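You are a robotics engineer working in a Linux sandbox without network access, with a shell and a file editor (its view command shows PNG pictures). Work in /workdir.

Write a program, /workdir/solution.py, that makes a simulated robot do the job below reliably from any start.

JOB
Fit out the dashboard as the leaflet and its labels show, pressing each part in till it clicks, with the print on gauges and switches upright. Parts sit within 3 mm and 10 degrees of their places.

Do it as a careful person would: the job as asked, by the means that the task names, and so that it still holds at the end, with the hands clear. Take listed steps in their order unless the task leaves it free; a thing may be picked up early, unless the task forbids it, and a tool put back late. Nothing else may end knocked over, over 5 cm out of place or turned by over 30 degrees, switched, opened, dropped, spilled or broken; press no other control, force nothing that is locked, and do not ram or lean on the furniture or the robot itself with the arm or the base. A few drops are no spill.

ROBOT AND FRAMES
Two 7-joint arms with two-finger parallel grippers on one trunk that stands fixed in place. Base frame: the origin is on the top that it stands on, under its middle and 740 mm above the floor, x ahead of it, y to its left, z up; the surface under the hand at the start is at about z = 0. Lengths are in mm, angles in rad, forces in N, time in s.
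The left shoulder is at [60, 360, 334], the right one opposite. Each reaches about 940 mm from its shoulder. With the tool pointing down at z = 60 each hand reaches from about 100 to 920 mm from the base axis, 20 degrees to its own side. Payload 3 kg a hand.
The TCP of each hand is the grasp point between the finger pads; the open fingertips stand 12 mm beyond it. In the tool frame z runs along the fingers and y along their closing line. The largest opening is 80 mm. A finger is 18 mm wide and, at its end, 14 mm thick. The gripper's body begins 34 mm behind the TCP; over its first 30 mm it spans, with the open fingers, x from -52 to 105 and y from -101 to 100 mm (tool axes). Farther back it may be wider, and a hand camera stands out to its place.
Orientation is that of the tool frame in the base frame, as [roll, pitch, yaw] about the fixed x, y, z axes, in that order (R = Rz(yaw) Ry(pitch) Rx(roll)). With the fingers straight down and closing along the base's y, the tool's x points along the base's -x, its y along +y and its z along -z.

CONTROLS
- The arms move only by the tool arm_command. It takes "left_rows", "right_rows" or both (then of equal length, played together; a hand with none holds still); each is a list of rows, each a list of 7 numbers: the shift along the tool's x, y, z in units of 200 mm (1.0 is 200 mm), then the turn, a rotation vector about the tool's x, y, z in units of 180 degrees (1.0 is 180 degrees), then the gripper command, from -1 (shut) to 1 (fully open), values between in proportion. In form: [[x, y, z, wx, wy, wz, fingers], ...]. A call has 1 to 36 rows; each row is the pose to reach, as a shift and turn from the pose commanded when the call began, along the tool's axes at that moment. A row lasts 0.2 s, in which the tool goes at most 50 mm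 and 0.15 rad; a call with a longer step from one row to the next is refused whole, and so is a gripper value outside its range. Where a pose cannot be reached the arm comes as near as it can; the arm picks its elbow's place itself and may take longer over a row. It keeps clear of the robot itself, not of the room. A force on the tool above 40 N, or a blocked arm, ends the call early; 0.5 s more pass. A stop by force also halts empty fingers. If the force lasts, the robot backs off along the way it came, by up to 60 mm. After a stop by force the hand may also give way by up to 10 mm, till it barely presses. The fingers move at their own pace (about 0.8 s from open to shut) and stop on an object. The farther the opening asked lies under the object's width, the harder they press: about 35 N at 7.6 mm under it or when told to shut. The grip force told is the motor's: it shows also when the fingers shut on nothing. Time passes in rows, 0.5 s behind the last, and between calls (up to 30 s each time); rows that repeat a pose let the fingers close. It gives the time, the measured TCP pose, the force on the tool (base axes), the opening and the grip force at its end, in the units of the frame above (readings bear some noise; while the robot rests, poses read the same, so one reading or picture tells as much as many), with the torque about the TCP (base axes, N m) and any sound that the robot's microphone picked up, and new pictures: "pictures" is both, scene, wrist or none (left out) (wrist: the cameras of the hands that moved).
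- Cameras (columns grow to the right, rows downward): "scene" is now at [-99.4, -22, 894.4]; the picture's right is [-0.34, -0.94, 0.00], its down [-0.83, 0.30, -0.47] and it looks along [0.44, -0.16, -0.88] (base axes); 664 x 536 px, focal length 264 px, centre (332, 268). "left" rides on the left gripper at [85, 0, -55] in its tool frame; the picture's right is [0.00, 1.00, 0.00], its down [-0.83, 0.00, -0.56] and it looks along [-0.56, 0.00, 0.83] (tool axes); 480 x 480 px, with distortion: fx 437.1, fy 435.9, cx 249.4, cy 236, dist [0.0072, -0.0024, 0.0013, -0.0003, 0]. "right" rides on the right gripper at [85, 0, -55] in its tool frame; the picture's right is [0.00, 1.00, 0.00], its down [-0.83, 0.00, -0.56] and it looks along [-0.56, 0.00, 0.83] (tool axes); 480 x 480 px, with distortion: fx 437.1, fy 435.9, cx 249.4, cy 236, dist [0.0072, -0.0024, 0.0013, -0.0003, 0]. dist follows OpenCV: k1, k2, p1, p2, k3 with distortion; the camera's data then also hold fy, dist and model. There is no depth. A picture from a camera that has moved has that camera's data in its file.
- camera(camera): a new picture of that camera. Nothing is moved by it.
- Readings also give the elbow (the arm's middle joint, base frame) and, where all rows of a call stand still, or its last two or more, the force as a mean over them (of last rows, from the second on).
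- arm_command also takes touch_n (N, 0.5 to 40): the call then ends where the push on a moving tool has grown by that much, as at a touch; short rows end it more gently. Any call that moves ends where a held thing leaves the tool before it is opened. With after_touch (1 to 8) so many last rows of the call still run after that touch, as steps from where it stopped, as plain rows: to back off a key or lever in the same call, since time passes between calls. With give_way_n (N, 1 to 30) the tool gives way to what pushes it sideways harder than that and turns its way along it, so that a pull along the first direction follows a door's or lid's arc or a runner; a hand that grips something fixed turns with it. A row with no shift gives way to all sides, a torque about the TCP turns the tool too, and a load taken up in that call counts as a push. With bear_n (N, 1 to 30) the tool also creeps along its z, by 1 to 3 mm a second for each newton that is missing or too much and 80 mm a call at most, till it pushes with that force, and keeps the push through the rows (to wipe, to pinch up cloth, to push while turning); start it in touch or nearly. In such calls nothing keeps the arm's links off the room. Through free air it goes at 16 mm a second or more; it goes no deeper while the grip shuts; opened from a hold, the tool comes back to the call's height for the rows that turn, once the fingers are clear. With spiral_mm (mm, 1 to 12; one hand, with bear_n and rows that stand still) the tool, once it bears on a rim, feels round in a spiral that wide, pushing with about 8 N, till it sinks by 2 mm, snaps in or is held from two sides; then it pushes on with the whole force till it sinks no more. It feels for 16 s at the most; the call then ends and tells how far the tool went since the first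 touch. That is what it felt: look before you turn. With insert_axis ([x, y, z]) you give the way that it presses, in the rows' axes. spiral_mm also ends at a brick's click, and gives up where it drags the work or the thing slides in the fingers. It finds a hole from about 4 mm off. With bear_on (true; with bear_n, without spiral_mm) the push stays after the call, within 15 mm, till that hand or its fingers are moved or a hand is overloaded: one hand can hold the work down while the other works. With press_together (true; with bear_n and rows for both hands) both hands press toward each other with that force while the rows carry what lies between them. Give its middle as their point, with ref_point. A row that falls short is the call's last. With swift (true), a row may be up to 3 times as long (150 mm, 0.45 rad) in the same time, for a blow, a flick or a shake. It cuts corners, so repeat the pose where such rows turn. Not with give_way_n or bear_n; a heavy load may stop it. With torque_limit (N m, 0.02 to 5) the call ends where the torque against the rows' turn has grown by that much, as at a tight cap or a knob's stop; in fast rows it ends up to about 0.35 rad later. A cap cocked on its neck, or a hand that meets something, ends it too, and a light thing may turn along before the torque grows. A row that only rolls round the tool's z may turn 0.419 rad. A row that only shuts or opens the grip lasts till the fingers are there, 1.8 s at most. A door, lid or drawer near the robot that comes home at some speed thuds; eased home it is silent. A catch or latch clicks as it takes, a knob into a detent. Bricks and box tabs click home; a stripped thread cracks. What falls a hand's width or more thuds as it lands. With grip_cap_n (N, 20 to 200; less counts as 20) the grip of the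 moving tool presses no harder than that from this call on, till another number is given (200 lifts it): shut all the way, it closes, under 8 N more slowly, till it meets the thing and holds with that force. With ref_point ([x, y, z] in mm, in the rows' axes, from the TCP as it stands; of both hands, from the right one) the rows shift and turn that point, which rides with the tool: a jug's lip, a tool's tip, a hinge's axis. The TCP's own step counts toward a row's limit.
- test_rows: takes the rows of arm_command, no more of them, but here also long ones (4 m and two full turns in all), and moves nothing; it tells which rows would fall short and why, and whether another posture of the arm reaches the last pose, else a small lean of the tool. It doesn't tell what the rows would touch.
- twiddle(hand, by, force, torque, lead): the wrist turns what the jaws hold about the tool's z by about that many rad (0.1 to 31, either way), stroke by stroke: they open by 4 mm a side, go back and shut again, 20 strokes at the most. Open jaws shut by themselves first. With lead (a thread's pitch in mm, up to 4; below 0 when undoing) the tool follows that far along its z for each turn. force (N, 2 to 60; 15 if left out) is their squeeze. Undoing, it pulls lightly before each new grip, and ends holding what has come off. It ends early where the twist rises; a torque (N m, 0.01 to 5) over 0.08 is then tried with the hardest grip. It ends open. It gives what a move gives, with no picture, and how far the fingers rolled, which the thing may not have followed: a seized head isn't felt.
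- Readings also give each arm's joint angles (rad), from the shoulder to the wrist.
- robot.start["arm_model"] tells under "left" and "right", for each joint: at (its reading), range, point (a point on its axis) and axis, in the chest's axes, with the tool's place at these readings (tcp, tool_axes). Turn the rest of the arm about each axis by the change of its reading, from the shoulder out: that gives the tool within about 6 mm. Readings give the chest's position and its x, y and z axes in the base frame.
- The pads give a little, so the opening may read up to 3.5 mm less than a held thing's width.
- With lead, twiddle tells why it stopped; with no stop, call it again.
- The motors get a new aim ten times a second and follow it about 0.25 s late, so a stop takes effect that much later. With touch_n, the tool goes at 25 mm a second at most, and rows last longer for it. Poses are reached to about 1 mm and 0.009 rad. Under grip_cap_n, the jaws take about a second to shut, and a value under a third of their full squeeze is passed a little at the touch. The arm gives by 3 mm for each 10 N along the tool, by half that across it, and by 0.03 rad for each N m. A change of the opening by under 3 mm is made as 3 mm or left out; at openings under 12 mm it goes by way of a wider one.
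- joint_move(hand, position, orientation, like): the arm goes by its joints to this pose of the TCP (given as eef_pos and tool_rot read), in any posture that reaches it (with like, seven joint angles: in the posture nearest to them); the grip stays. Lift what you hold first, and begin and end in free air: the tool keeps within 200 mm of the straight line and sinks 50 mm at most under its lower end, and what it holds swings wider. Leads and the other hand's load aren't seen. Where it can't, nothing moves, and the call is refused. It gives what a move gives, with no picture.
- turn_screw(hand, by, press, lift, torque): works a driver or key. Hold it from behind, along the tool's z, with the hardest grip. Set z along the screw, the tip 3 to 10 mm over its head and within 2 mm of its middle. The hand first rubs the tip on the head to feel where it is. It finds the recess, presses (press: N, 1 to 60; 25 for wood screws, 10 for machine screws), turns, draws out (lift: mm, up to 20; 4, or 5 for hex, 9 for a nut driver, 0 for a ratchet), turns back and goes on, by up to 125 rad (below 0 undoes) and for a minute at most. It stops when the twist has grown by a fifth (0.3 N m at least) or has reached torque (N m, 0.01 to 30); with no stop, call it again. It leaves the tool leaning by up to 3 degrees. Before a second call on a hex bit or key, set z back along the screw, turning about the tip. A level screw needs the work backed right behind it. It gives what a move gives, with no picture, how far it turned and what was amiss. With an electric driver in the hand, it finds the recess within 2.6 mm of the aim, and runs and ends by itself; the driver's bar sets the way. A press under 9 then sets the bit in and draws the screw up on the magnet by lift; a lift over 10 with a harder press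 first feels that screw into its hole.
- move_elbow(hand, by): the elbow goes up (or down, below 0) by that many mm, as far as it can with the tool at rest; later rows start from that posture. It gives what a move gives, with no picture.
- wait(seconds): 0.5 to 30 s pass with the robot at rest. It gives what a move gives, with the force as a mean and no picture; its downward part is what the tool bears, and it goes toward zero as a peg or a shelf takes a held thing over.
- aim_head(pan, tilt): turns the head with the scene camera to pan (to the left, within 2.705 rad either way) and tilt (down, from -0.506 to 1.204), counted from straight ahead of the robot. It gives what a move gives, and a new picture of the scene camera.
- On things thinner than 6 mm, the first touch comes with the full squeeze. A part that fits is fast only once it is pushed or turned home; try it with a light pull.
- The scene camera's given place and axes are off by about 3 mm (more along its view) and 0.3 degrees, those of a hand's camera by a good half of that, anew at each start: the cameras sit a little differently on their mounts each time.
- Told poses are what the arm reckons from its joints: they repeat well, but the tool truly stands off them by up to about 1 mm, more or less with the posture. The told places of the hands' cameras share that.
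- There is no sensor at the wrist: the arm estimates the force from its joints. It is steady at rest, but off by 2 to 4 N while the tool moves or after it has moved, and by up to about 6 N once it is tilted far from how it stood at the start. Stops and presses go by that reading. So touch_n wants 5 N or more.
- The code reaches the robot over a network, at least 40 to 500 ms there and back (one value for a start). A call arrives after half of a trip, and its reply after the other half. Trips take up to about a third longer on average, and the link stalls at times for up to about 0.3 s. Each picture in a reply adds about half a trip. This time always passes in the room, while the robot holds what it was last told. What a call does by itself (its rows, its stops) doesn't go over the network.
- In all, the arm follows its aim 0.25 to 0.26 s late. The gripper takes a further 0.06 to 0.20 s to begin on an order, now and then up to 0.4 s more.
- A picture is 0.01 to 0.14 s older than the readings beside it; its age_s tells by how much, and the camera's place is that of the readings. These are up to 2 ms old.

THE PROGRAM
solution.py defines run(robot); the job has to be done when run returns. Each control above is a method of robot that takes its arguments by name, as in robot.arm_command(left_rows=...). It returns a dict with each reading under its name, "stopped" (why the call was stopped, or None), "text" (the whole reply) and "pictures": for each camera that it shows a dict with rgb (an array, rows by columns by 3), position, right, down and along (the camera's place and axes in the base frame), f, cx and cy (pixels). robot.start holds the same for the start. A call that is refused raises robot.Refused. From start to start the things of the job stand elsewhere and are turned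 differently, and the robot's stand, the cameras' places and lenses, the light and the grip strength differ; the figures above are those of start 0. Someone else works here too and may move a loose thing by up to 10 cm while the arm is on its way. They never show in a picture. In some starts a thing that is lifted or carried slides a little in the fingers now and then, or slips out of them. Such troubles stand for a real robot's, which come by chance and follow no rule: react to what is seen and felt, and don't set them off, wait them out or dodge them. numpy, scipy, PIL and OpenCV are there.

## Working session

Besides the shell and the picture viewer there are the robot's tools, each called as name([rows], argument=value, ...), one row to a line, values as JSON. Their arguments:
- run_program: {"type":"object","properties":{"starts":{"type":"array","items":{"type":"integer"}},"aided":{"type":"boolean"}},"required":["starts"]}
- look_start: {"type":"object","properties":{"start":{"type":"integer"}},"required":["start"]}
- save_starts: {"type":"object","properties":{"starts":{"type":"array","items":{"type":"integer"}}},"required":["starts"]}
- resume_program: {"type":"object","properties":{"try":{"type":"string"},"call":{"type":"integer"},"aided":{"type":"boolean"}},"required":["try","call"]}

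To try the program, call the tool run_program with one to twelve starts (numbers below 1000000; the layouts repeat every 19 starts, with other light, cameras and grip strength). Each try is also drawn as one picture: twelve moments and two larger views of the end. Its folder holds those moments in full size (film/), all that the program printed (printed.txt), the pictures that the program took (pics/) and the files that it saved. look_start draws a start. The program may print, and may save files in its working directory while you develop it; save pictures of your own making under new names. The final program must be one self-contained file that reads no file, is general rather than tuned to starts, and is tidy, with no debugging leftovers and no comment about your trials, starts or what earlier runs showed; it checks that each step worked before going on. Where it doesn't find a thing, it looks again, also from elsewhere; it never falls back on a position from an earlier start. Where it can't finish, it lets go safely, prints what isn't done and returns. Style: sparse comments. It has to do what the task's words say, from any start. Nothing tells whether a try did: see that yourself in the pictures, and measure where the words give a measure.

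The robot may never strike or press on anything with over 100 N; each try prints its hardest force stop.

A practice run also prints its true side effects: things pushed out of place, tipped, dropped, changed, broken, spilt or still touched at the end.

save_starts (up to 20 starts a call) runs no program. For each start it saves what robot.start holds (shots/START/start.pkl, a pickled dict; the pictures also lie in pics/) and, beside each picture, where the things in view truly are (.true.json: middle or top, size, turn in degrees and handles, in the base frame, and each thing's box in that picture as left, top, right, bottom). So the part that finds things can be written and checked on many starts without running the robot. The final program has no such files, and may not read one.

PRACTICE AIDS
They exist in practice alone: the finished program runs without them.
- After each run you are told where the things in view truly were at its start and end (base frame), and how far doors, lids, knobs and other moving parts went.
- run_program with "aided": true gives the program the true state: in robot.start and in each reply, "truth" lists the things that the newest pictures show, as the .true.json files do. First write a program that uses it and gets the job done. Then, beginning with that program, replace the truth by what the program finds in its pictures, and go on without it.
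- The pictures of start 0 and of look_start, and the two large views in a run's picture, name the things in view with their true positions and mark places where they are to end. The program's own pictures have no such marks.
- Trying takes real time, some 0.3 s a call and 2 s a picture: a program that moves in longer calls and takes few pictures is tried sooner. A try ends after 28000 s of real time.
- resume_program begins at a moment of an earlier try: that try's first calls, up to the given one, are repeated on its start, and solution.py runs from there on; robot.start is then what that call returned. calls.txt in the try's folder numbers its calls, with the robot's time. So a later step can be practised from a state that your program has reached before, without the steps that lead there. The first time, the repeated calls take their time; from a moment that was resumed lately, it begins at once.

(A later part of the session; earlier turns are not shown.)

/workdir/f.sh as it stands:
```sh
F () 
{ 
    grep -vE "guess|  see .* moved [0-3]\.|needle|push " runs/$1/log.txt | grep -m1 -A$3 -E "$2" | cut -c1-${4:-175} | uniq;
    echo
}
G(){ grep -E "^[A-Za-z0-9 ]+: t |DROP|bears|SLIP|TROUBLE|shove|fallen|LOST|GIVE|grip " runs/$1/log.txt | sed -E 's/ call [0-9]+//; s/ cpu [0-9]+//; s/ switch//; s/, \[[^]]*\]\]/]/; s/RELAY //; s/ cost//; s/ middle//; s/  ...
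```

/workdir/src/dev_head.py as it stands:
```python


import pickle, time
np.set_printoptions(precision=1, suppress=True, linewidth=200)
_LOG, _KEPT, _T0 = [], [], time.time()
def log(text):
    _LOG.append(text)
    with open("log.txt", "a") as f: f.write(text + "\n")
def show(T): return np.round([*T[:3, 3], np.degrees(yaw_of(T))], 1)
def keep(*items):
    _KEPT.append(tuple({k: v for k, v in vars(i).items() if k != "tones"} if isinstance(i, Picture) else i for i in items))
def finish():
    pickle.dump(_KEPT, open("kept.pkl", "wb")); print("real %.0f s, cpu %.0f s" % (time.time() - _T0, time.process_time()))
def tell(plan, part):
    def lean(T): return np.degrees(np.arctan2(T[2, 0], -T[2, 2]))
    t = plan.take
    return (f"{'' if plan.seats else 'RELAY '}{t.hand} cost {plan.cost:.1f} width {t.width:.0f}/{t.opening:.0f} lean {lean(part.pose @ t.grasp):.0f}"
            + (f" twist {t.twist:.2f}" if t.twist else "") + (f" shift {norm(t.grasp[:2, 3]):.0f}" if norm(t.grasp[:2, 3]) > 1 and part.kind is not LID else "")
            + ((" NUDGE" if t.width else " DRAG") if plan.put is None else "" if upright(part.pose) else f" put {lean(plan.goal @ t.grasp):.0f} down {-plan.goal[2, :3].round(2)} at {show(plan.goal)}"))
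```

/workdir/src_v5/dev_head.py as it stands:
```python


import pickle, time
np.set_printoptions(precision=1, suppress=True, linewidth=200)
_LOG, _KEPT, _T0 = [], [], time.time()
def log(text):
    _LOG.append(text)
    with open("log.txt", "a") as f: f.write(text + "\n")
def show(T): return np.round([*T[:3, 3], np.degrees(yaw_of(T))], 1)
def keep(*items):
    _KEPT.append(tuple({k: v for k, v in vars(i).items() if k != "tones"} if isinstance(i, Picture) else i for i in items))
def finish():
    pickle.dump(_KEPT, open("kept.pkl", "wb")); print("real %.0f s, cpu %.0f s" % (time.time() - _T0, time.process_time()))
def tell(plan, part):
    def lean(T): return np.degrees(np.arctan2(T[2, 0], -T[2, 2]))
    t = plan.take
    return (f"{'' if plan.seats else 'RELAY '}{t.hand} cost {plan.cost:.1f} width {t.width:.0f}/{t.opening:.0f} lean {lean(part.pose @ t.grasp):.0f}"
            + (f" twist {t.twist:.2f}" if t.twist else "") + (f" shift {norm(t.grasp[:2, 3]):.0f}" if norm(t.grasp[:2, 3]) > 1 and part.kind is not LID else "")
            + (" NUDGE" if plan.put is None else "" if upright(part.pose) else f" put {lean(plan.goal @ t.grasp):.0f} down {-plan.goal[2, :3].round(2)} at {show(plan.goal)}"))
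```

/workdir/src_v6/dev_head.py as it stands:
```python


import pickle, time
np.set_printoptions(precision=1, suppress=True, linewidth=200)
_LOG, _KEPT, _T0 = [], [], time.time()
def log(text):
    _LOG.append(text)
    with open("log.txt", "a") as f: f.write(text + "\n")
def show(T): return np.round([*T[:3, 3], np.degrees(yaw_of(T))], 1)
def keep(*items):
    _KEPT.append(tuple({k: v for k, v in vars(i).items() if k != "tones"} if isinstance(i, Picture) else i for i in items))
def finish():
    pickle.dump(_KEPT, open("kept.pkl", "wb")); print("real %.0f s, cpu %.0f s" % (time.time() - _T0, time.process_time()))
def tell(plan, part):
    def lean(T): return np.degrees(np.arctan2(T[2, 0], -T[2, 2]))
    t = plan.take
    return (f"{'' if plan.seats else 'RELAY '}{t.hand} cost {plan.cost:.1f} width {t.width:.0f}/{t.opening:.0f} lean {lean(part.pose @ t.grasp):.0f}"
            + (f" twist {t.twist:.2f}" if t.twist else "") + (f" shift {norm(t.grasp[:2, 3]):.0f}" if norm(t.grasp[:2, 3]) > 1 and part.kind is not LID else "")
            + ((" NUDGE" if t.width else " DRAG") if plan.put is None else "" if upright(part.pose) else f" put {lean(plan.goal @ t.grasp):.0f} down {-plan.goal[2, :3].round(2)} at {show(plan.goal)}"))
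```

run_program(starts=[115,116,117,118,119,120,121,122,124,125,126,127])

```text
start 115: the program ran to its end; ended at 693 s after 420 calls; force stops 2, the hardest at 40 N; side effects: none; picture: runs/051_start115/film.png
truly, at the start (base frame, mm): fuel gauge middle [359.0, 51.0, 20.0], turned -35.0 degrees; volt gauge middle [444.0, -34.0, 20.0], turned -56.0 degrees; trim gauge middle [250.0, 33.0, 20.0], turned -52.0 degrees; rocker switch middle [274.0, -117.0, 18.0], turned -43.0 degrees; blade fuse middle [538.0, -588.0, 19.0], turned -21.0 degrees; rocker switch middle [226.0, -229.0, 18.0], turned -80.0 degrees; blade fuse middle [639.0, -626.0, 19.0], turned -21.0 degrees; rocker switch middle [309.0, -52.0, 18.0], turned -59.0 degrees; blade fuse middle [470.0, -563.0, 19.0], turned -21.0 degrees; rocker switch middle [208.0, -150.0, 18.0], turned -68.0 degrees; blade fuse middle [605.0, -613.0, 19.0], turned -21.0 degrees; rocker switch middle [135.0, -39.0, 18.0], turned -40.0 degrees; blade fuse middle [504.0, -575.0, 19.0], turned -21.0 degrees; rocker switch middle [73.0, -165.0, 18.0], turned -54.0 degrees; blade fuse middle [571.0, -601.0, 19.0], turned -21.0 degrees; fuse cover middle [711.0, -556.0, 13.0], turned -61.0 degrees
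truly, at the end (base frame, mm): fuel gauge middle [425.0, -183.0, 36.0], turned -46.0 degrees; volt gauge middle [477.0, -235.0, 36.0], turned -44.0 degrees; trim gauge middle [528.0, -286.0, 36.0], turned -44.0 degrees; rocker switch middle [359.0, -221.0, 42.0], turned -45.0 degrees; rocker switch middle [386.0, -249.0, 42.0], turned -45.0 degrees; rocker switch middle [414.0, -276.0, 42.0], turned -45.0 degrees; rocker switch middle [441.0, -304.0, 42.0], turned -45.0 degrees; rocker switch middle [469.0, -332.0, 42.0], turned -45.0 degrees; rocker switch middle [496.0, -359.0, 42.0], turned -45.0 degrees; fuse cover middle [378.0, -340.0, 59.0], turned -45.0 degrees; power outlet middle [578.0, -334.0, 33.0], turned -21.0 degrees; outlet cap middle [578.0, -334.0, 57.0], turned -24.0 degrees; stop button middle [529.0, -392.0, 42.0], turned -38.0 degrees; panel leaflet middle [745.0, -169.0, 133.0], turned -58.0 degrees; fuse stand middle [555.0, -594.0, 8.0], turned -21.0 degrees
The DECK switch slipped out of the hand.
real 925 s, cpu 73 s
Not done: nothing

start 116: the program ran to its end; ended at 724 s after 420 calls; force stops 0; side effects: none; picture: runs/051_start116/film.png
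truly, at the start (base frame, mm): fuel gauge middle [127.0, -1.0, 20.0], turned -11.0 degrees; volt gauge middle [329.0, -74.0, 20.0], turned -46.0 degrees; trim gauge middle [290.0, 54.0, 20.0], turned -53.0 degrees; rocker switch middle [303.0, -148.0, 18.0], turned -33.0 degrees; blade fuse middle [592.0, -630.0, 19.0], turned -38.0 degrees; rocker switch middle [205.0, -353.0, 18.0], turned -6.0 degrees; blade fuse middle [677.0, -697.0, 19.0], turned -38.0 degrees; rocker switch middle [222.0, -80.0, 18.0], turned -42.0 degrees; blade fuse middle [536.0, -586.0, 19.0], turned -38.0 degrees; rocker switch middle [156.0, -239.0, 18.0], turned -52.0 degrees; blade fuse middle [649.0, -675.0, 19.0], turned -38.0 degrees; rocker switch middle [230.0, 11.0, 18.0], turned -53.0 degrees; blade fuse middle [564.0, -608.0, 19.0], turned -38.0 degrees; rocker switch middle [165.0, -160.0, 18.0], turned -41.0 degrees; blade fuse middle [621.0, -653.0, 19.0], turned -38.0 degrees; fuse cover middle [704.0, -549.0, 13.0], turned -48.0 degrees
truly, at the end (base frame, mm): fuel gauge middle [425.0, -183.0, 36.0], turned -45.0 degrees; volt gauge middle [477.0, -235.0, 36.0], turned -45.0 degrees; trim gauge middle [528.0, -286.0, 36.0], turned -45.0 degrees; rocker switch middle [359.0, -221.0, 42.0], turned -45.0 degrees; rocker switch middle [386.0, -249.0, 42.0], turned -45.0 degrees; rocker switch middle [414.0, -276.0, 42.0], turned -45.0 degrees; rocker switch middle [441.0, -304.0, 42.0], turned -45.0 degrees; rocker switch middle [469.0, -332.0, 42.0], turned -45.0 degrees; rocker switch middle [496.0, -359.0, 42.0], turned -45.0 degrees; fuse cover middle [378.0, -340.0, 59.0], turned -45.0 degrees; power outlet middle [578.0, -334.0, 33.0], turned -62.0 degrees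; outlet cap middle [578.0, -334.0, 57.0], turned -45.0 degrees; stop button middle [529.0, -392.0, 42.0], turned -82.0 degrees; panel leaflet middle [602.0, -78.0, 133.0], turned -34.0 degrees; fuse stand middle [607.0, -642.0, 8.0], turned -38.0 degrees
real 977 s, cpu 103 s
Not done: nothing

start 117: the program ran to its end; ended at 683 s after 406 calls; force stops 1, the hardest at 40 N; side effects: none; picture: runs/051_start117/film.png
truly, at the start (base frame, mm): fuel gauge middle [357.0, 50.0, 20.0], turned -66.0 degrees; volt gauge middle [331.0, -83.0, 20.0], turned -48.0 degrees; trim gauge middle [260.0, -4.0, 20.0], turned -41.0 degrees; rocker switch middle [280.0, -135.0, 18.0], turned -31.0 degrees; blade fuse middle [464.0, -557.0, 19.0], turned -59.0 degrees; rocker switch middle [203.0, -348.0, 18.0], turned -10.0 degrees; blade fuse middle [520.0, -649.0, 19.0], turned -59.0 degrees; rocker switch middle [216.0, -81.0, 18.0], turned -50.0 degrees; blade fuse middle [427.0, -495.0, 19.0], turned -59.0 degrees; rocker switch middle [152.0, -225.0, 18.0], turned -39.0 degrees; blade fuse middle [501.0, -619.0, 19.0], turned -59.0 degrees; rocker switch middle [200.0, -163.0, 18.0], turned -52.0 degrees; blade fuse middle [445.0, -526.0, 19.0], turned -59.0 degrees; rocker switch middle [130.0, -57.0, 18.0], turned -30.0 degrees; blade fuse middle [483.0, -588.0, 19.0], turned -59.0 degrees; fuse cover middle [663.0, -544.0, 13.0], turned -34.0 degrees
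truly, at the end (base frame, mm): fuel gauge middle [425.0, -183.0, 36.0], turned -45.0 degrees; volt gauge middle [477.0, -235.0, 36.0], turned -45.0 degrees; trim gauge middle [528.0, -286.0, 36.0], turned -45.0 degrees; rocker switch middle [359.0, -221.0, 42.0], turned -46.0 degrees; blade fuse middle [309.0, -270.0, 58.0], turned -45.0 degrees; rocker switch middle [386.0, -249.0, 42.0], turned -45.0 degrees; rocker switch middle [414.0, -276.0, 42.0], turned -45.0 degrees; blade fuse middle [364.0, -326.0, 58.0], turned -45.0 degrees; rocker switch middle [441.0, -304.0, 42.0], turned -45.0 degrees; rocker switch middle [469.0, -332.0, 42.0], turned -45.0 degrees; blade fuse middle [419.0, -381.0, 58.0], turned -45.0 degrees; rocker switch middle [496.0, -359.0, 42.0], turned -46.0 degrees; fuse cover middle [378.0, -340.0, 59.0], turned -45.0 degrees; power outlet middle [578.0, -334.0, 33.0], turned -36.0 degrees; outlet cap middle [578.0, -334.0, 57.0], turned -60.0 degrees; stop button middle [529.0, -392.0, 42.0], turned -56.0 degrees
real 878 s, cpu 41 s
Not done: nothing

start 118: the program ran to its end; ended at 996 s after 505 calls; force stops 1, the hardest at 40 N; side effects: none; picture: runs/051_start118/film.png
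truly, at the start (base frame, mm): fuel gauge middle [345.0, 71.0, 20.0], turned -41.0 degrees; volt gauge middle [431.0, -57.0, 20.0], turned -13.0 degrees; trim gauge middle [250.0, 13.0, 20.0], turned -49.0 degrees; rocker switch middle [338.0, -88.0, 18.0], turned -55.0 degrees; blade fuse middle [535.0, -604.0, 19.0], turned -68.0 degrees; rocker switch middle [213.0, -355.0, 18.0], turned -84.0 degrees; blade fuse middle [576.0, -704.0, 19.0], turned -68.0 degrees; rocker switch middle [314.0, -28.0, 18.0], turned -46.0 degrees; rocker switch middle [203.0, -196.0, 18.0], turned -26.0 degrees; blade fuse middle [562.0, -671.0, 19.0], turned -68.0 degrees; rocker switch middle [232.0, -71.0, 18.0], turned -39.0 degrees; blade fuse middle [521.0, -571.0, 19.0], turned -68.0 degrees; rocker switch middle [135.0, -48.0, 18.0], turned -39.0 degrees; blade fuse middle [548.0, -638.0, 19.0], turned -68.0 degrees; fuse cover middle [689.0, -581.0, 13.0], turned -42.0 degrees; power outlet middle [651.0, -425.0, 22.0], turned -25.0 degrees
truly, at the end (base frame, mm): fuel gauge middle [425.0, -183.0, 36.0], turned -46.0 degrees; volt gauge middle [477.0, -235.0, 36.0], turned -45.0 degrees; trim gauge middle [528.0, -286.0, 36.0], turned -46.0 degrees; rocker switch middle [359.0, -221.0, 42.0], turned -44.0 degrees; rocker switch middle [386.0, -249.0, 42.0], turned -45.0 degrees; rocker switch middle [414.0, -276.0, 42.0], turned -45.0 degrees; rocker switch middle [441.0, -304.0, 42.0], turned -45.0 degrees; rocker switch middle [469.0, -332.0, 42.0], turned -45.0 degrees; rocker switch middle [496.0, -359.0, 42.0], turned -45.0 degrees; fuse cover middle [378.0, -340.0, 59.0], turned -45.0 degrees; power outlet middle [578.0, -334.0, 33.0], turned -22.0 degrees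; outlet cap middle [578.0, -334.0, 57.0], turned -42.0 degrees; stop button middle [529.0, -392.0, 42.0], turned -72.0 degrees; panel leaflet middle [711.0, -226.0, 133.0], turned -44.0 degrees; fuse stand middle [541.0, -621.0, 8.0], turned -67.0 degrees
Trying again: the fingers missed the FUEL gauge.
The PUMP switch slipped out of the hand.
The PUMP switch slipped out of the hand.
real 1281 s, cpu 167 s
Not done: nothing

start 119: the program ran to its end; ended at 647 s after 396 calls; force stops 0; side effects: none; picture: runs/051_start119/film.png
truly, at the start (base frame, mm): fuel gauge middle [158.0, 50.0, 20.0], turned -55.0 degrees; volt gauge middle [393.0, -52.0, 20.0], turned -21.0 degrees; trim gauge middle [322.0, 64.0, 20.0], turned -48.0 degrees; rocker switch middle [327.0, -152.0, 18.0], turned -54.0 degrees; blade fuse middle [625.0, -556.0, 19.0], turned -44.0 degrees; rocker switch middle [251.0, -183.0, 18.0], turned -45.0 degrees; blade fuse middle [703.0, -631.0, 19.0], turned -44.0 degrees; rocker switch middle [286.0, -61.0, 18.0], turned -72.0 degrees; blade fuse middle [573.0, -507.0, 19.0], turned -44.0 degrees; rocker switch middle [166.0, -165.0, 18.0], turned -41.0 degrees; blade fuse middle [677.0, -606.0, 19.0], turned -44.0 degrees; rocker switch middle [177.0, -33.0, 18.0], turned -26.0 degrees; blade fuse middle [599.0, -532.0, 19.0], turned -44.0 degrees; rocker switch middle [205.0, -104.0, 18.0], turned -58.0 degrees; blade fuse middle [651.0, -581.0, 19.0], turned -44.0 degrees; fuse cover middle [684.0, -514.0, 13.0], turned -48.0 degrees
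truly, at the end (base frame, mm): fuel gauge middle [425.0, -183.0, 36.0], turned -45.0 degrees; volt gauge middle [477.0, -235.0, 36.0], turned -45.0 degrees; trim gauge middle [528.0, -286.0, 36.0], turned -45.0 degrees; rocker switch middle [359.0, -221.0, 42.0], turned -44.0 degrees; rocker switch middle [386.0, -249.0, 42.0], turned -45.0 degrees; rocker switch middle [414.0, -276.0, 42.0], turned -45.0 degrees; blade fuse middle [364.0, -326.0, 58.0], turned -46.0 degrees; rocker switch middle [441.0, -304.0, 42.0], turned -45.0 degrees; rocker switch middle [469.0, -332.0, 42.0], turned -45.0 degrees; rocker switch middle [496.0, -359.0, 42.0], turned -45.0 degrees; fuse cover middle [378.0, -340.0, 59.0], turned -45.0 degrees; power outlet middle [578.0, -334.0, 33.0], turned -62.0 degrees; outlet cap middle [578.0, -334.0, 57.0], turned -41.0 degrees; stop button middle [529.0, -392.0, 42.0], turned -50.0 degrees; panel leaflet middle [765.0, -157.0, 133.0], turned -43.0 degrees; fuse stand middle [638.0, -569.0, 8.0], turned -43.0 degrees
Trying again: the fingers missed the TRIM gauge.
real 846 s, cpu 44 s
Not done: nothing

start 120: the program ran to its end; ended at 868 s after 478 calls; force stops 0; side effects: none; picture: runs/051_start120/film.png
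truly, at the start (base frame, mm): fuel gauge middle [129.0, 16.0, 20.0], turned -76.0 degrees; volt gauge middle [360.0, -76.0, 20.0], turned -53.0 degrees; trim gauge middle [288.0, -20.0, 20.0], turned -43.0 degrees; rocker switch middle [307.0, -148.0, 18.0], turned -21.0 degrees; blade fuse middle [575.0, -548.0, 19.0], turned -25.0 degrees; rocker switch middle [190.0, -255.0, 18.0], turned -26.0 degrees; blade fuse middle [673.0, -595.0, 19.0], turned -25.0 degrees; rocker switch middle [243.0, -197.0, 18.0], turned -59.0 degrees; blade fuse middle [510.0, -518.0, 19.0], turned -25.0 degrees; rocker switch middle [109.0, -225.0, 18.0], turned -27.0 degrees; blade fuse middle [640.0, -579.0, 19.0], turned -25.0 degrees; rocker switch middle [182.0, -144.0, 18.0], turned -66.0 degrees; blade fuse middle [542.0, -533.0, 19.0], turned -25.0 degrees; rocker switch middle [115.0, -109.0, 18.0], turned -58.0 degrees; blade fuse middle [607.0, -564.0, 19.0], turned -25.0 degrees; fuse cover middle [700.0, -520.0, 13.0], turned -48.0 degrees
truly, at the end (base frame, mm): fuel gauge middle [425.0, -183.0, 36.0], turned -45.0 degrees; volt gauge middle [477.0, -235.0, 36.0], turned -47.0 degrees; trim gauge middle [528.0, -286.0, 36.0], turned -45.0 degrees; rocker switch middle [359.0, -221.0, 42.0], turned -45.0 degrees; rocker switch middle [386.0, -249.0, 42.0], turned -45.0 degrees; rocker switch middle [414.0, -276.0, 42.0], turned -45.0 degrees; blade fuse middle [365.0, -327.0, 58.0], turned -46.0 degrees; rocker switch middle [441.0, -304.0, 42.0], turned -45.0 degrees; rocker switch middle [469.0, -332.0, 42.0], turned -45.0 degrees; rocker switch middle [496.0, -359.0, 42.0], turned -45.0 degrees; fuse cover middle [378.0, -340.0, 59.0], turned -45.0 degrees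; power outlet middle [578.0, -334.0, 33.0], turned -63.0 degrees; outlet cap middle [578.0, -334.0, 57.0], turned -40.0 degrees; stop button middle [529.0, -392.0, 42.0], turned -33.0 degrees; panel leaflet middle [627.0, -110.0, 133.0], turned -50.0 degrees; fuse stand middle [591.0, -556.0, 8.0], turned -25.0 degrees
The power outlet slipped out of the hand.
The power outlet slipped out of the hand.
real 1113 s, cpu 95 s
Not done: nothing

start 121: the program ran to its end; ended at 680 s after 378 calls; force stops 2, the hardest at 40 N; side effects: none; picture: runs/051_start121/film.png
truly, at the start (base frame, mm): fuel gauge middle [133.0, 31.0, 20.0], turned -26.0 degrees; volt gauge middle [331.0, -68.0, 20.0], turned -49.0 degrees; trim gauge middle [287.0, 12.0, 20.0], turned -25.0 degrees; rocker switch middle [273.0, -140.0, 18.0], turned -45.0 degrees; blade fuse middle [542.0, -575.0, 19.0], turned -24.0 degrees; rocker switch middle [175.0, -263.0, 18.0], turned -56.0 degrees; blade fuse middle [641.0, -618.0, 19.0], turned -24.0 degrees; rocker switch middle [223.0, -87.0, 18.0], turned -40.0 degrees; blade fuse middle [476.0, -546.0, 19.0], turned -24.0 degrees; rocker switch middle [235.0, -200.0, 18.0], turned -21.0 degrees; blade fuse middle [608.0, -604.0, 19.0], turned -24.0 degrees; rocker switch middle [209.0, -32.0, 18.0], turned -55.0 degrees; blade fuse middle [509.0, -561.0, 19.0], turned -24.0 degrees; rocker switch middle [150.0, -137.0, 18.0], turned -64.0 degrees; blade fuse middle [575.0, -589.0, 19.0], turned -24.0 degrees; fuse cover middle [696.0, -567.0, 13.0], turned -47.0 degrees
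truly, at the end (base frame, mm): fuel gauge middle [425.0, -183.0, 36.0], turned -45.0 degrees; volt gauge middle [477.0, -235.0, 36.0], turned -45.0 degrees; trim gauge middle [528.0, -286.0, 36.0], turned -45.0 degrees; rocker switch middle [359.0, -221.0, 42.0], turned -45.0 degrees; rocker switch middle [386.0, -249.0, 42.0], turned -45.0 degrees; rocker switch middle [414.0, -276.0, 42.0], turned -45.0 degrees; rocker switch middle [441.0, -304.0, 42.0], turned -45.0 degrees; rocker switch middle [469.0, -332.0, 42.0], turned -45.0 degrees; rocker switch middle [496.0, -359.0, 42.0], turned -45.0 degrees; fuse cover middle [378.0, -340.0, 59.0], turned -45.0 degrees; power outlet middle [578.0, -334.0, 33.0], turned -32.0 degrees; outlet cap middle [578.0, -334.0, 57.0], turned -22.0 degrees; stop button middle [529.0, -392.0, 42.0], turned -27.0 degrees; fuse stand middle [558.0, -582.0, 8.0], turned -24.0 degrees; panel leaflet middle [644.0, -45.0, 133.0], turned -53.0 degrees
real 925 s, cpu 44 s
Not done: nothing

start 122: the program ran to its end; ended at 786 s after 440 calls; force stops 1, the hardest at 40 N; side effects: none; picture: runs/051_start122/film.png
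truly, at the start (base frame, mm): fuel gauge middle [378.0, 55.0, 20.0], turned -16.0 degrees; volt gauge middle [466.0, -78.0, 20.0], turned -63.0 degrees; trim gauge middle [334.0, -66.0, 20.0], turned -54.0 degrees; rocker switch middle [280.0, -142.0, 18.0], turned -47.0 degrees; blade fuse middle [583.0, -620.0, 19.0], turned -29.0 degrees; rocker switch middle [242.0, -214.0, 18.0], turned -60.0 degrees; blade fuse middle [678.0, -672.0, 19.0], turned -29.0 degrees; rocker switch middle [291.0, -22.0, 18.0], turned -44.0 degrees; blade fuse middle [520.0, -585.0, 19.0], turned -29.0 degrees; rocker switch middle [116.0, -227.0, 18.0], turned -34.0 degrees; blade fuse middle [647.0, -654.0, 19.0], turned -29.0 degrees; rocker switch middle [235.0, 53.0, 18.0], turned -74.0 degrees; blade fuse middle [552.0, -602.0, 19.0], turned -29.0 degrees; rocker switch middle [149.0, -12.0, 18.0], turned -10.0 degrees; blade fuse middle [615.0, -637.0, 19.0], turned -29.0 degrees; fuse cover middle [674.0, -533.0, 13.0], turned -37.0 degrees
truly, at the end (base frame, mm): fuel gauge middle [425.0, -183.0, 36.0], turned -45.0 degrees; volt gauge middle [477.0, -235.0, 36.0], turned -44.0 degrees; trim gauge middle [528.0, -286.0, 36.0], turned -45.0 degrees; rocker switch middle [359.0, -221.0, 42.0], turned -45.0 degrees; rocker switch middle [386.0, -249.0, 42.0], turned -45.0 degrees; rocker switch middle [414.0, -276.0, 42.0], turned -45.0 degrees; rocker switch middle [441.0, -304.0, 42.0], turned -45.0 degrees; rocker switch middle [469.0, -332.0, 42.0], turned -45.0 degrees; rocker switch middle [496.0, -359.0, 42.0], turned -45.0 degrees; fuse cover middle [378.0, -340.0, 59.0], turned -45.0 degrees; power outlet middle [578.0, -334.0, 33.0], turned -80.0 degrees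; outlet cap middle [578.0, -334.0, 57.0], turned -52.0 degrees; stop button middle [529.0, -392.0, 42.0], turned -73.0 degrees; panel leaflet middle [699.0, -99.0, 133.0], turned -45.0 degrees; fuse stand middle [599.0, -628.0, 8.0], turned -29.0 degrees
The BILGE switch slipped out of the hand.
The fuse cover slipped out of the hand.
real 1030 s, cpu 82 s
Not done: nothing

start 124: the program ran to its end; ended at 797 s after 415 calls; force stops 0; side effects: none; picture: runs/051_start124/film.png
truly, at the start (base frame, mm): fuel gauge middle [109.0, 1.0, 20.0], turned -31.0 degrees; volt gauge middle [369.0, -44.0, 20.0], turned -39.0 degrees; trim gauge middle [260.0, 21.0, 20.0], turned -74.0 degrees; rocker switch middle [312.0, -148.0, 18.0], turned -63.0 degrees; blade fuse middle [569.0, -580.0, 19.0], turned -66.0 degrees; rocker switch middle [217.0, -242.0, 18.0], turned -15.0 degrees; blade fuse middle [613.0, -678.0, 19.0], turned -66.0 degrees; rocker switch middle [278.0, -79.0, 18.0], turned -30.0 degrees; blade fuse middle [539.0, -514.0, 19.0], turned -66.0 degrees; rocker switch middle [113.0, -175.0, 18.0], turned -25.0 degrees; blade fuse middle [598.0, -646.0, 19.0], turned -66.0 degrees; rocker switch middle [179.0, -41.0, 18.0], turned -41.0 degrees; blade fuse middle [554.0, -547.0, 19.0], turned -66.0 degrees; rocker switch middle [79.0, -124.0, 18.0], turned -59.0 degrees; blade fuse middle [584.0, -613.0, 19.0], turned -66.0 degrees; fuse cover middle [693.0, -564.0, 13.0], turned -38.0 degrees
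truly, at the end (base frame, mm): fuel gauge middle [425.0, -183.0, 36.0], turned -49.0 degrees; volt gauge middle [477.0, -235.0, 36.0], turned -44.0 degrees; trim gauge middle [528.0, -286.0, 36.0], turned -45.0 degrees; rocker switch middle [359.0, -221.0, 42.0], turned -45.0 degrees; rocker switch middle [386.0, -249.0, 42.0], turned -45.0 degrees; rocker switch middle [414.0, -276.0, 42.0], turned -45.0 degrees; rocker switch middle [441.0, -304.0, 42.0], turned -45.0 degrees; rocker switch middle [469.0, -332.0, 42.0], turned -45.0 degrees; rocker switch middle [496.0, -359.0, 42.0], turned -45.0 degrees; fuse cover middle [378.0, -340.0, 59.0], turned -45.0 degrees; power outlet middle [578.0, -334.0, 33.0], turned -16.0 degrees; outlet cap middle [578.0, -334.0, 57.0], turned -87.0 degrees; stop button middle [529.0, -392.0, 42.0], turned -61.0 degrees; panel leaflet middle [655.0, -86.0, 133.0], turned -47.0 degrees; fuse stand middle [577.0, -596.0, 8.0], turned -66.0 degrees
Trying again: the right arm does not reach the PUMP switch.
Trying again: the right arm does not reach the PUMP switch.
Trying again: the fingers missed the outlet cap.
real 1051 s, cpu 58 s
Not done: nothing

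start 125: the program ran to its end; ended at 718 s after 425 calls; force stops 0; side effects: none; picture: runs/051_start125/film.png
truly, at the start (base frame, mm): fuel gauge middle [349.0, 67.0, 20.0], turned -81.0 degrees; volt gauge middle [426.0, -34.0, 20.0], turned -19.0 degrees; trim gauge middle [344.0, -78.0, 20.0], turned -55.0 degrees; rocker switch middle [267.0, -137.0, 18.0], turned -41.0 degrees; blade fuse middle [457.0, -564.0, 19.0], turned -7.0 degrees; rocker switch middle [229.0, -324.0, 18.0], turned -75.0 degrees; blade fuse middle [564.0, -577.0, 19.0], turned -7.0 degrees; rocker switch middle [230.0, -193.0, 18.0], turned -29.0 degrees; blade fuse middle [386.0, -555.0, 19.0], turned -7.0 degrees; rocker switch middle [210.0, -119.0, 18.0], turned -57.0 degrees; blade fuse middle [529.0, -573.0, 19.0], turned -7.0 degrees; rocker switch middle [227.0, 34.0, 18.0], turned -79.0 degrees; blade fuse middle [421.0, -560.0, 19.0], turned -7.0 degrees; rocker switch middle [90.0, -145.0, 18.0], turned -58.0 degrees; blade fuse middle [493.0, -568.0, 19.0], turned -7.0 degrees; fuse cover middle [678.0, -572.0, 13.0], turned -54.0 degrees
truly, at the end (base frame, mm): fuel gauge middle [425.0, -183.0, 36.0], turned -45.0 degrees; volt gauge middle [477.0, -235.0, 36.0], turned -46.0 degrees; trim gauge middle [528.0, -286.0, 36.0], turned -45.0 degrees; rocker switch middle [359.0, -221.0, 42.0], turned -45.0 degrees; rocker switch middle [386.0, -249.0, 42.0], turned -45.0 degrees; rocker switch middle [414.0, -276.0, 42.0], turned -45.0 degrees; rocker switch middle [441.0, -304.0, 42.0], turned -45.0 degrees; rocker switch middle [469.0, -332.0, 42.0], turned -45.0 degrees; rocker switch middle [496.0, -359.0, 42.0], turned -45.0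 degrees; fuse cover middle [378.0, -340.0, 59.0], turned -45.0 degrees; power outlet middle [578.0, -334.0, 33.0], turned 147.0 degrees; outlet cap middle [578.0, -334.0, 57.0], turned -9.0 degrees; stop button middle [529.0, -392.0, 42.0], turned -23.0 degrees; fuse stand middle [475.0, -566.0, 8.0], turned -7.0 degrees; panel leaflet middle [677.0, -27.0, 133.0], turned -46.0 degrees
The fuse cover slipped out of the hand.
The power outlet slipped out of the hand.
real 992 s, cpu 61 s
Not done: nothing

start 126: the program ran to its end; ended at 702 s after 423 calls; force stops 1, the hardest at 40 N; side effects: none; picture: runs/051_start126/film.png
truly, at the start (base frame, mm): fuel gauge middle [818.0, 421.0, 20.0], turned -124.0 degrees; volt gauge middle [612.0, 226.0, 20.0], turned -115.0 degrees; trim gauge middle [638.0, 346.0, 20.0], turned -165.0 degrees; rocker switch middle [564.0, 391.0, 18.0], turned -142.0 degrees; rocker switch middle [374.0, 474.0, 18.0], turned -130.0 degrees; rocker switch middle [495.0, 462.0, 18.0], turned -139.0 degrees; rocker switch middle [428.0, 548.0, 18.0], turned -126.0 degrees; rocker switch middle [575.0, 518.0, 18.0], turned -150.0 degrees; rocker switch middle [683.0, 534.0, 18.0], turned -134.0 degrees; fuse cover middle [192.0, 28.0, 13.0], turned -133.0 degrees; power outlet middle [327.0, 19.0, 22.0], turned -168.0 degrees; outlet cap middle [254.0, -44.0, 9.0], turned -117.0 degrees; stop button middle [268.0, -120.0, 22.0], turned -167.0 degrees; panel leaflet middle [557.0, -62.0, 133.0], turned -138.0 degrees
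truly, at the end (base frame, mm): trim gauge middle [421.0, 179.0, 36.0], turned -135.0 degrees; rocker switch middle [458.0, 321.0, 42.0], turned -135.0 degrees; rocker switch middle [431.0, 293.0, 42.0], turned -135.0 degrees; rocker switch middle [403.0, 266.0, 42.0], turned -135.0 degrees; rocker switch middle [375.0, 238.0, 42.0], turned -135.0 degrees; rocker switch middle [348.0, 211.0, 42.0], turned -137.0 degrees; fuse cover middle [367.0, 329.0, 59.0], turned -135.0 degrees; power outlet middle [373.0, 129.0, 33.0], turned 100.0 degrees; outlet cap middle [373.0, 129.0, 57.0], turned -117.0 degrees; stop button middle [315.0, 178.0, 42.0], turned -168.0 degrees; panel leaflet middle [557.0, -62.0, 133.0], turned -138.0 degrees; fuse stand middle [127.0, 150.0, 8.0], turned -113.0 degrees
The power outlet slipped out of the hand.
real 940 s, cpu 66 s
Not done: nothing

start 127: the program ran to its end; ended at 2080 s after 837 calls; force stops 1, the hardest at 40 N; side effects: dash rocker on the floor; picture: runs/051_start127/film.png
truly, at the start (base frame, mm): fuel gauge middle [146.0, 43.0, 20.0], turned -30.0 degrees; volt gauge middle [360.0, -63.0, 20.0], turned -71.0 degrees; trim gauge middle [325.0, 44.0, 20.0], turned -67.0 degrees; rocker switch middle [294.0, -123.0, 18.0], turned -31.0 degrees; rocker switch middle [179.0, -213.0, 18.0], turned -65.0 degrees; rocker switch middle [253.0, -181.0, 18.0], turned -70.0 degrees; rocker switch middle [126.0, -256.0, 18.0], turned -59.0 degrees; rocker switch middle [222.0, -5.0, 18.0], turned -10.0 degrees; rocker switch middle [152.0, -123.0, 18.0], turned -25.0 degrees; fuse cover middle [676.0, -511.0, 13.0], turned -40.0 degrees; power outlet middle [721.0, -339.0, 22.0], turned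 -31.0 degrees; outlet cap middle [763.0, -510.0, 9.0], turned -58.0 degrees; stop button middle [812.0, -481.0, 22.0], turned -62.0 degrees; panel leaflet middle [691.0, -91.0, 133.0], turned -40.0 degrees; fuse stand middle [485.0, -600.0, 8.0], turned -18.0 degrees
truly, at the end (base frame, mm): fuel gauge middle [425.0, -183.0, 36.0], turned -45.0 degrees; volt gauge middle [477.0, -235.0, 36.0], turned -44.0 degrees; trim gauge middle [528.0, -286.0, 36.0], turned -44.0 degrees; rocker switch middle [359.0, -221.0, 42.0], turned -45.0 degrees; rocker switch middle [414.0, -276.0, 42.0], turned -45.0 degrees; rocker switch middle [441.0, -304.0, 42.0], turned -45.0 degrees; rocker switch middle [469.0, -332.0, 42.0], turned -45.0 degrees; rocker switch middle [496.0, -359.0, 42.0], turned -45.0 degrees; fuse cover middle [378.0, -340.0, 59.0], turned -45.0 degrees; power outlet middle [578.0, -334.0, 33.0], turned -32.0 degrees; outlet cap middle [578.0, -334.0, 57.0], turned -58.0 degrees; stop button middle [529.0, -392.0, 42.0], turned -62.0 degrees; panel leaflet middle [690.0, -72.0, 133.0], turned -42.0 degrees; fuse stand middle [485.0, -600.0, 8.0], turned -18.0 degrees
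The NAV switch slipped out of the hand.
The ANCHOR switch slipped out of the hand.
Trying again: the ANCHOR switch is out of reach.
Trying again: no free way for the left arm.
Trying again: the ANCHOR switch is out of reach.
Trying again: no free way for the left arm.
Trying again: no free way for the right arm.
Trying again: no free way for the right arm.
Trying again: the ANCHOR switch is out of reach.
Trying again: the HORN switch does not go in.
real 2635 s, cpu 649 s
Not done: ANCHOR switch
```

```bash
cd /workdir; . ./f.sh; G 051_start127 130 | sed -n '/^ANCHOR/,/^BILGE/p' | head -70; grep -E "see ANCHOR" runs/051_start127/log.txt | cut -c1-110 | head -30
```

```text
ANCHOR: t 219 left 1.7 width 22/38 lean -0
  grip 21.5 of 22.3 off [ 0.1 -0.5 -0.1] 
SLIP ANCHOR
ANCHOR: t 264 right 2.9 width 42/58 lean -0
  LOST ANCHOR
ANCHOR: t 300 right 2.7 width 42/58 lean -0
  LOST ANCHOR
ANCHOR: t 320 right 6.2 width 42/58 lean 24
  LOST ANCHOR
ANCHOR: t 336 right 20.5 width 24/40 lean 56 put -24 down [-0 -1 0.1]
  LOST ANCHOR
ANCHOR: t 399 left 10.2 width 0/7 lean 56 shift 44 DRAG
  shove 0 off [ 0.6  0.7 -1 ] by [-42 42.]
  bears [ 0.3  0.2 -8.1] None
  shoved [  0 -0.1 -28.1] None
ANCHOR: t 457 right 10.6 width 0/7 lean 64 shift 43 DRAG
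  shove 0 off [-0.1 -0.1 -0 ] by [-42 42.]
  bears [-0.1 -0.2 -7 ] None
  shoved [ -0.6  -0.3 -22.2] None
  LOST ANCHOR
TROUBLE the ANCHOR is out of reach (call 231)
ANCHOR: t 671 right 26.3 width 47/63 lean -24 shift 14 put 56 down [-1 -0 0.2]
  LOST ANCHOR
ANCHOR: t 687 right 33.5 width 24/40 lean -24 put -24 down [-0 -0.1  1 ]
  LOST ANCHOR
ANCHOR: t 714 left 32.8 width 47/63 lean 48 shift 4 put 48 down [1 0.2 0.1]
TROUBLE no free way for the left arm (call 249)
ANCHOR: t 732 right 39.7 width 47/63 lean 48 shift 4 put 48 down [1 0.2 0.1]
  LOST ANCHOR
TROUBLE the ANCHOR is out of reach (call 260)
ANCHOR: t 771 right 12.1 width 0/7 lean 64 shift 20 DRAG
  shove 0 off [-0.5 -0.9  0.8] by [42 42.]
  bears [-0.5 -1.1 -2 ] None
  shoved [ -0.7  -1 -12.6] None
ANCHOR: t 820 left 3.9 width 0/11 lean 64 shift 17 DRAG
  shove 0 off [-0.3 -0.2 -0.2] by [ 23 -55.]
  bears [-0.1  0.4 -5.4] None
  shoved [ -0.9   2.4 -25.2] None
ANCHOR: t 856 left -2.2 width 0/7 lean 48 shift 33 DRAG
TROUBLE no free way for the left arm (call 296)
ANCHOR: t 856 right -2.2 width 0/7 lean 48 shift 33 DRAG
  shove 0 off [-0.4 -0.7  0.4] by [-60 0.]
  bears [-0 -0.9 -6.3] None
  shoved [  2.9  -0.3 -30.8] None
ANCHOR: t 905 right 4.1 width 0/11 lean 56 shift 31 DRAG
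  shove 0 off [ 0.2 -0 -0.2] by [-42 42.]
  bears [ 0 0.1 -7.5] None
  shoved [ 29.8 -29.1 -17.4] None
ANCHOR: t 1073 left -1.8 width 0/7 lean 56 shift 32 DRAG
  shove 0 off [0.1 0.2 1 ] by [-55 -23.]
  bears [-0.2  0.3 -3.8] None
  shoved [  0.5  -1.6 -25.7] None
ANCHOR: t 1149 left 19.9 width 47/63 lean -24 shift 5 put -24 down [-1 0 -0.1]
  LOST ANCHOR
ANCHOR: t 1178 left 30.8 width 24/40 lean -24 shift 4 put -24 down [ 0.1 -0.2  1 ]
  LOST ANCHOR
ANCHOR: t 1216 right 36.5 width 24/40 lean 48 shift 13 put 48 down [-0.1 -0.2  1 ]
  LOST ANCHOR
ANCHOR: t 1336 right 10.9 width 0/11 lean 64 shift 45 DRAG
TROUBLE no free way for the right arm (call 489)
ANCHOR: t 1369 right 16 width 0/7 lean 56 shift 46 DRAG
TROUBLE no free way for the right arm (call 491)
TROUBLE the ANCHOR is out of reach (call 491)
TROUBLE the ANCHOR is not to be seen (call 499)
GIVE UP ANCHOR
BILGE: t 1433 left 1.7 width 22/38 lean -0
  see ANCHOR switch merit 1.34 at [ 179.  -214.1   -0.1  -64.8] moved 1.5
  see ANCHOR switch merit 1.31 at [ 179.7 -212.8   -0.   -64.7] moved 1.5
  see ANCHOR switch merit 1.08 at [ 621.1 -302.5   82.8 -134.9] down [-0.1 -0.1  1. ] 
  see ANCHOR switch merit 1.10 at [ 634.1 -158.7   16.3  133.2] down [-0.  -1.  -0.3] 
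  see ANCHOR switch merit 0.96 at [ 725.9 -212.6   17.3   54.2] down [-0.1 -1.  -0.2] 
  see ANCHOR switch merit 1.00 at [-83.7  -6.1   8.9  55.3] down [ 1.   0.1 -0.1] 
  see ANCHOR switch merit 1.13 at [ 26.7 -64.4  34.2 -93.7] down [-0.  -0.1  1. ] 
  see ANCHOR switch merit 1.03 at [51.2 74.1 34.9 -7.7] down [-0.1 -0.1  1. ] 
  see ANCHOR switch merit 1.18 at [-107.4  -94.6   14.8 -113.4] down [1.  0.2 0.1] 
  see ANCHOR switch merit 1.10 at [ 34.9 -18.2  33.6 118.8] down [-0.  -0.3  1. ] 
  see ANCHOR switch merit 1.26 at [69.5  3.7 34.3  0.7] down [ 0.  -0.1  1. ] 
  see ANCHOR switch merit 1.17 at [ 19.1 -46.4  33.9 -93. ] down [-0.  -0.1  1. ] 
  see ANCHOR switch merit 1.02 at [-134.6  -23.4    7.3 -109.9] down [-1.  -0.1 -0.2] 
  see ANCHOR switch merit 1.05 at [-53.3  64.7  12.8 165.2] down [1.  0.2 0.1] 
  see ANCHOR switch merit 0.96 at [-71.1 -66.1   9.2 130.4] down [ 1.  -0.1 -0.1] 
  see ANCHOR switch merit 1.05 at [-18.7 120.5   9.4  91.3] down [-1.   0.  -0.1] 
  see ANCHOR switch merit 1.13 at [  53.   -60.9   32.3 -166.5] down [ 0.1 -0.2  1. ] 
  see ANCHOR switch merit 1.15 at [-83.9  49.6  34.4  27.5] down [-0.1 -0.1  1. ] 
  see ANCHOR switch merit 0.96 at [-68.3  30.8  17.  117.6] down [-0.1  1.  -0.3] 
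```

```bash
cd /workdir; grep -vE "guess" runs/051_start127/log.txt | grep -m1 -A22 "^ANCHOR" | cut -c1-150; grep "SLIP" runs/051_start127/log.txt; ls runs/051_start127/pics | sed -n 20,45p | tr '\n' ' '; sed -n 128,150p runs/051_start127/calls.txt | tr '\n' ';'
```

```text
ANCHOR switch: t 219 call 115 left cost 1.7 width 22/38 lean -0
  see ANCHOR switch merit 1.31 at [ 179.7 -212.8   -0.   -64.7] moved 1.5
  grip 21.5 of 22.3 off [ 0.1 -0.5 -0.1] 
    ! joint_move heard: thud
    ! joint_move stopped (left hand): the held thing left the tool; the commanded pose is now the measured one
SLIP ANCHOR switch at [ 329.1 -366.4  167.3  -64.7] call 125
    ! arm_command heard: thud
ANCHOR switch: t 264 call 134 right cost 2.9 width 42/58 lean -0
  LOST ANCHOR switch at [ 746.1 -651.4    0.   135. ]
ANCHOR switch: t 300 call 139 right cost 2.7 width 42/58 lean -0
  LOST ANCHOR switch at [ 732.1 -714.2    0.    45. ]
ANCHOR switch: t 320 call 144 right cost 6.2 width 42/58 lean 24
  LOST ANCHOR switch at [ 754.4 -338.7    0.   -15. ]
  see power outlet merit 1.07 at [ 721.2 -339.3   -0.7  -45. ] moved 3.4
  see outlet cap merit 1.34 at [ 763.8 -510.3    0.2  -45. ] moved 7.5
  see ANCHOR switch merit 1.08 at [ 621.1 -302.5   82.8 -134.9] down [-0.1 -0.1  1. ] 
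ANCHOR switch: t 336 call 149 RELAY right cost 20.5 width 24/40 lean 56 put -24 down [-0.  -1.   0.1] at [ 677.9 -290.    25.3 -175.3]
  LOST ANCHOR switch at [ 621.1 -302.5   82.8 -134.9]
  see power outlet merit 1.25 at [ 722.1 -339.9   -1.5  -45. ] moved 1.1
  see outlet cap merit 1.24 at [ 764.1 -510.5    0.1  -45. ] moved 0.3
  see power outlet merit 1.00 at [ 721.8 -339.5   -0.7  -45. ] moved 0.5
  see ANCHOR switch merit 1.10 at [ 634.1 -158.7   16.3  133.2] down [-0.  -1.  -0.3] 
ANCHOR switch: t 399 call 161 RELAY left cost 10.2 width 0/7 lean 56 shift 44 DRAG
SLIP NAV switch at [ 303.3 -173.4  109.5  -37.4] call 91
SLIP ANCHOR switch at [ 329.1 -366.4  167.3  -64.7] call 125
042_left.png 053_left.json 053_left.png 074_right.json 074_right.png 076_right.json 076_right.png 086_right.json 086_right.png 105_left.json 105_left.png 119_left.json 119_left.png 122_left.json 122_left.png 132_left.json 132_left.png 145_left.json 145_left.png 159_left.json 159_left.png 163_right.json 163_right.png 164_scene.json 164_scene.png 166_right.json 128 242.5 s joint_move;129 245.3 s joint_move;130 245.6 s camera;131 261.8 s joint_move;132 264.3 s joint_move;133 264.6 s camera;134 277.3 s camera;135 281.3 s joint_move;136 281.6 s camera;137 288.2 s joint_move;138 288.5 s camera;139 299.7 s aim_head;140 302.2 s joint_move;141 302.5 s camera;142 308.4 s joint_move;143 308.7 s camera;144 319.9 s aim_head;145 322.9 s joint_move;146 326.6 s joint_move;147 326.8 s camera;148 336.0 s joint_move;149 336.3 s camera;150 368.6 s joint_move;
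```

```bash
cd /workdir; ls; wc -l src/*; cat build.py; cat f.sh; cat e.py
```

```text
anom.sh
ba.pkl
build.py
chk.py
dev.py
drop.py
drop2.py
e.py
f.sh
found0.pkl
found19.pkl
kin.py
lib0.py
m1.py
m2.py
m3.py
o1.txt
o2.txt
only.py
pics
pl.pkl
pp.pkl
pr1.py
probe.py
px.py
runs
sheet.py
shots
solution.py
src
src_v1
src_v2
src_v3
src_v4
src_v5
src_v6
start0
t1.py
t10.py
t11.py
t12.py
t13.py
t14.py
t15.py
t16.py
t17.py
t18.py
t19.py
t2.py
t20.py
t21.py
t22.py
t23.py
t24.py
t25.py
t26.py
t27.py
t28.py
t29.py
t3.py
t30.py
t31.py
t32.py
t33.py
t34.py
t35.py
t36.py
t4.py
t5.py
t6.py
t7.py
t8.py
t9.py
twist.py
v
xbase.py
   19 src/dev_head.py
  195 src/p1_kin.py
  268 src/p2_body.py
  197 src/p3_shapes.py
  226 src/p4_picture.py
  321 src/p5_world.py
  255 src/p6_plan.py
  402 src/p7_job.py
 1883 total
import sys,glob
src=''.join(open(f).read() for f in sorted(glob.glob('/workdir/src/p*.py')))
if 'final' in sys.argv:
    src=''.join(l for l in src.splitlines(True) if not l.rstrip().endswith('#dev'))
else: src+=open('/workdir/src/dev_head.py').read()
open('/workdir/solution.py','w').write(src); compile(src,'s','exec')
F () 
{ 
    grep -vE "guess|  see .* moved [0-3]\.|needle|push " runs/$1/log.txt | grep -m1 -A$3 -E "$2" | cut -c1-${4:-175} | uniq;
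    echo
}
G(){ grep -E "^[A-Za-z0-9 ]+: t |DROP|bears|SLIP|TROUBLE|shove|fallen|LOST|GIVE|grip " runs/$1/log.txt | sed -E 's/ call [0-9]+//; s/ cpu [0-9]+//; s/ switch//; s/, \[[^]]*\]\]/]/; s/RELAY //; s/ cost//; s/ middle//; s/ at \[.*//; s/  fallen [A-Z]* /  f /; s/\.,? +/ /g; s/\.0//g' | cut -c1-${2:-100} | uniq; }
def sub(f,a,b,n=1):
    f='/workdir/src/'+f; s=open(f).read(); assert s.count(a)>=1,(f,a); open(f,'w').write(s.replace(a,b) if n==0 else s.replace(a,b,n))
def cut(f,a,b,new):
    f='/workdir/src/'+f; s=open(f).read(); i=s.index(a); j=s.index(b,i) if b else len(s); open(f,'w').write(s[:i]+new+s[j:])
```

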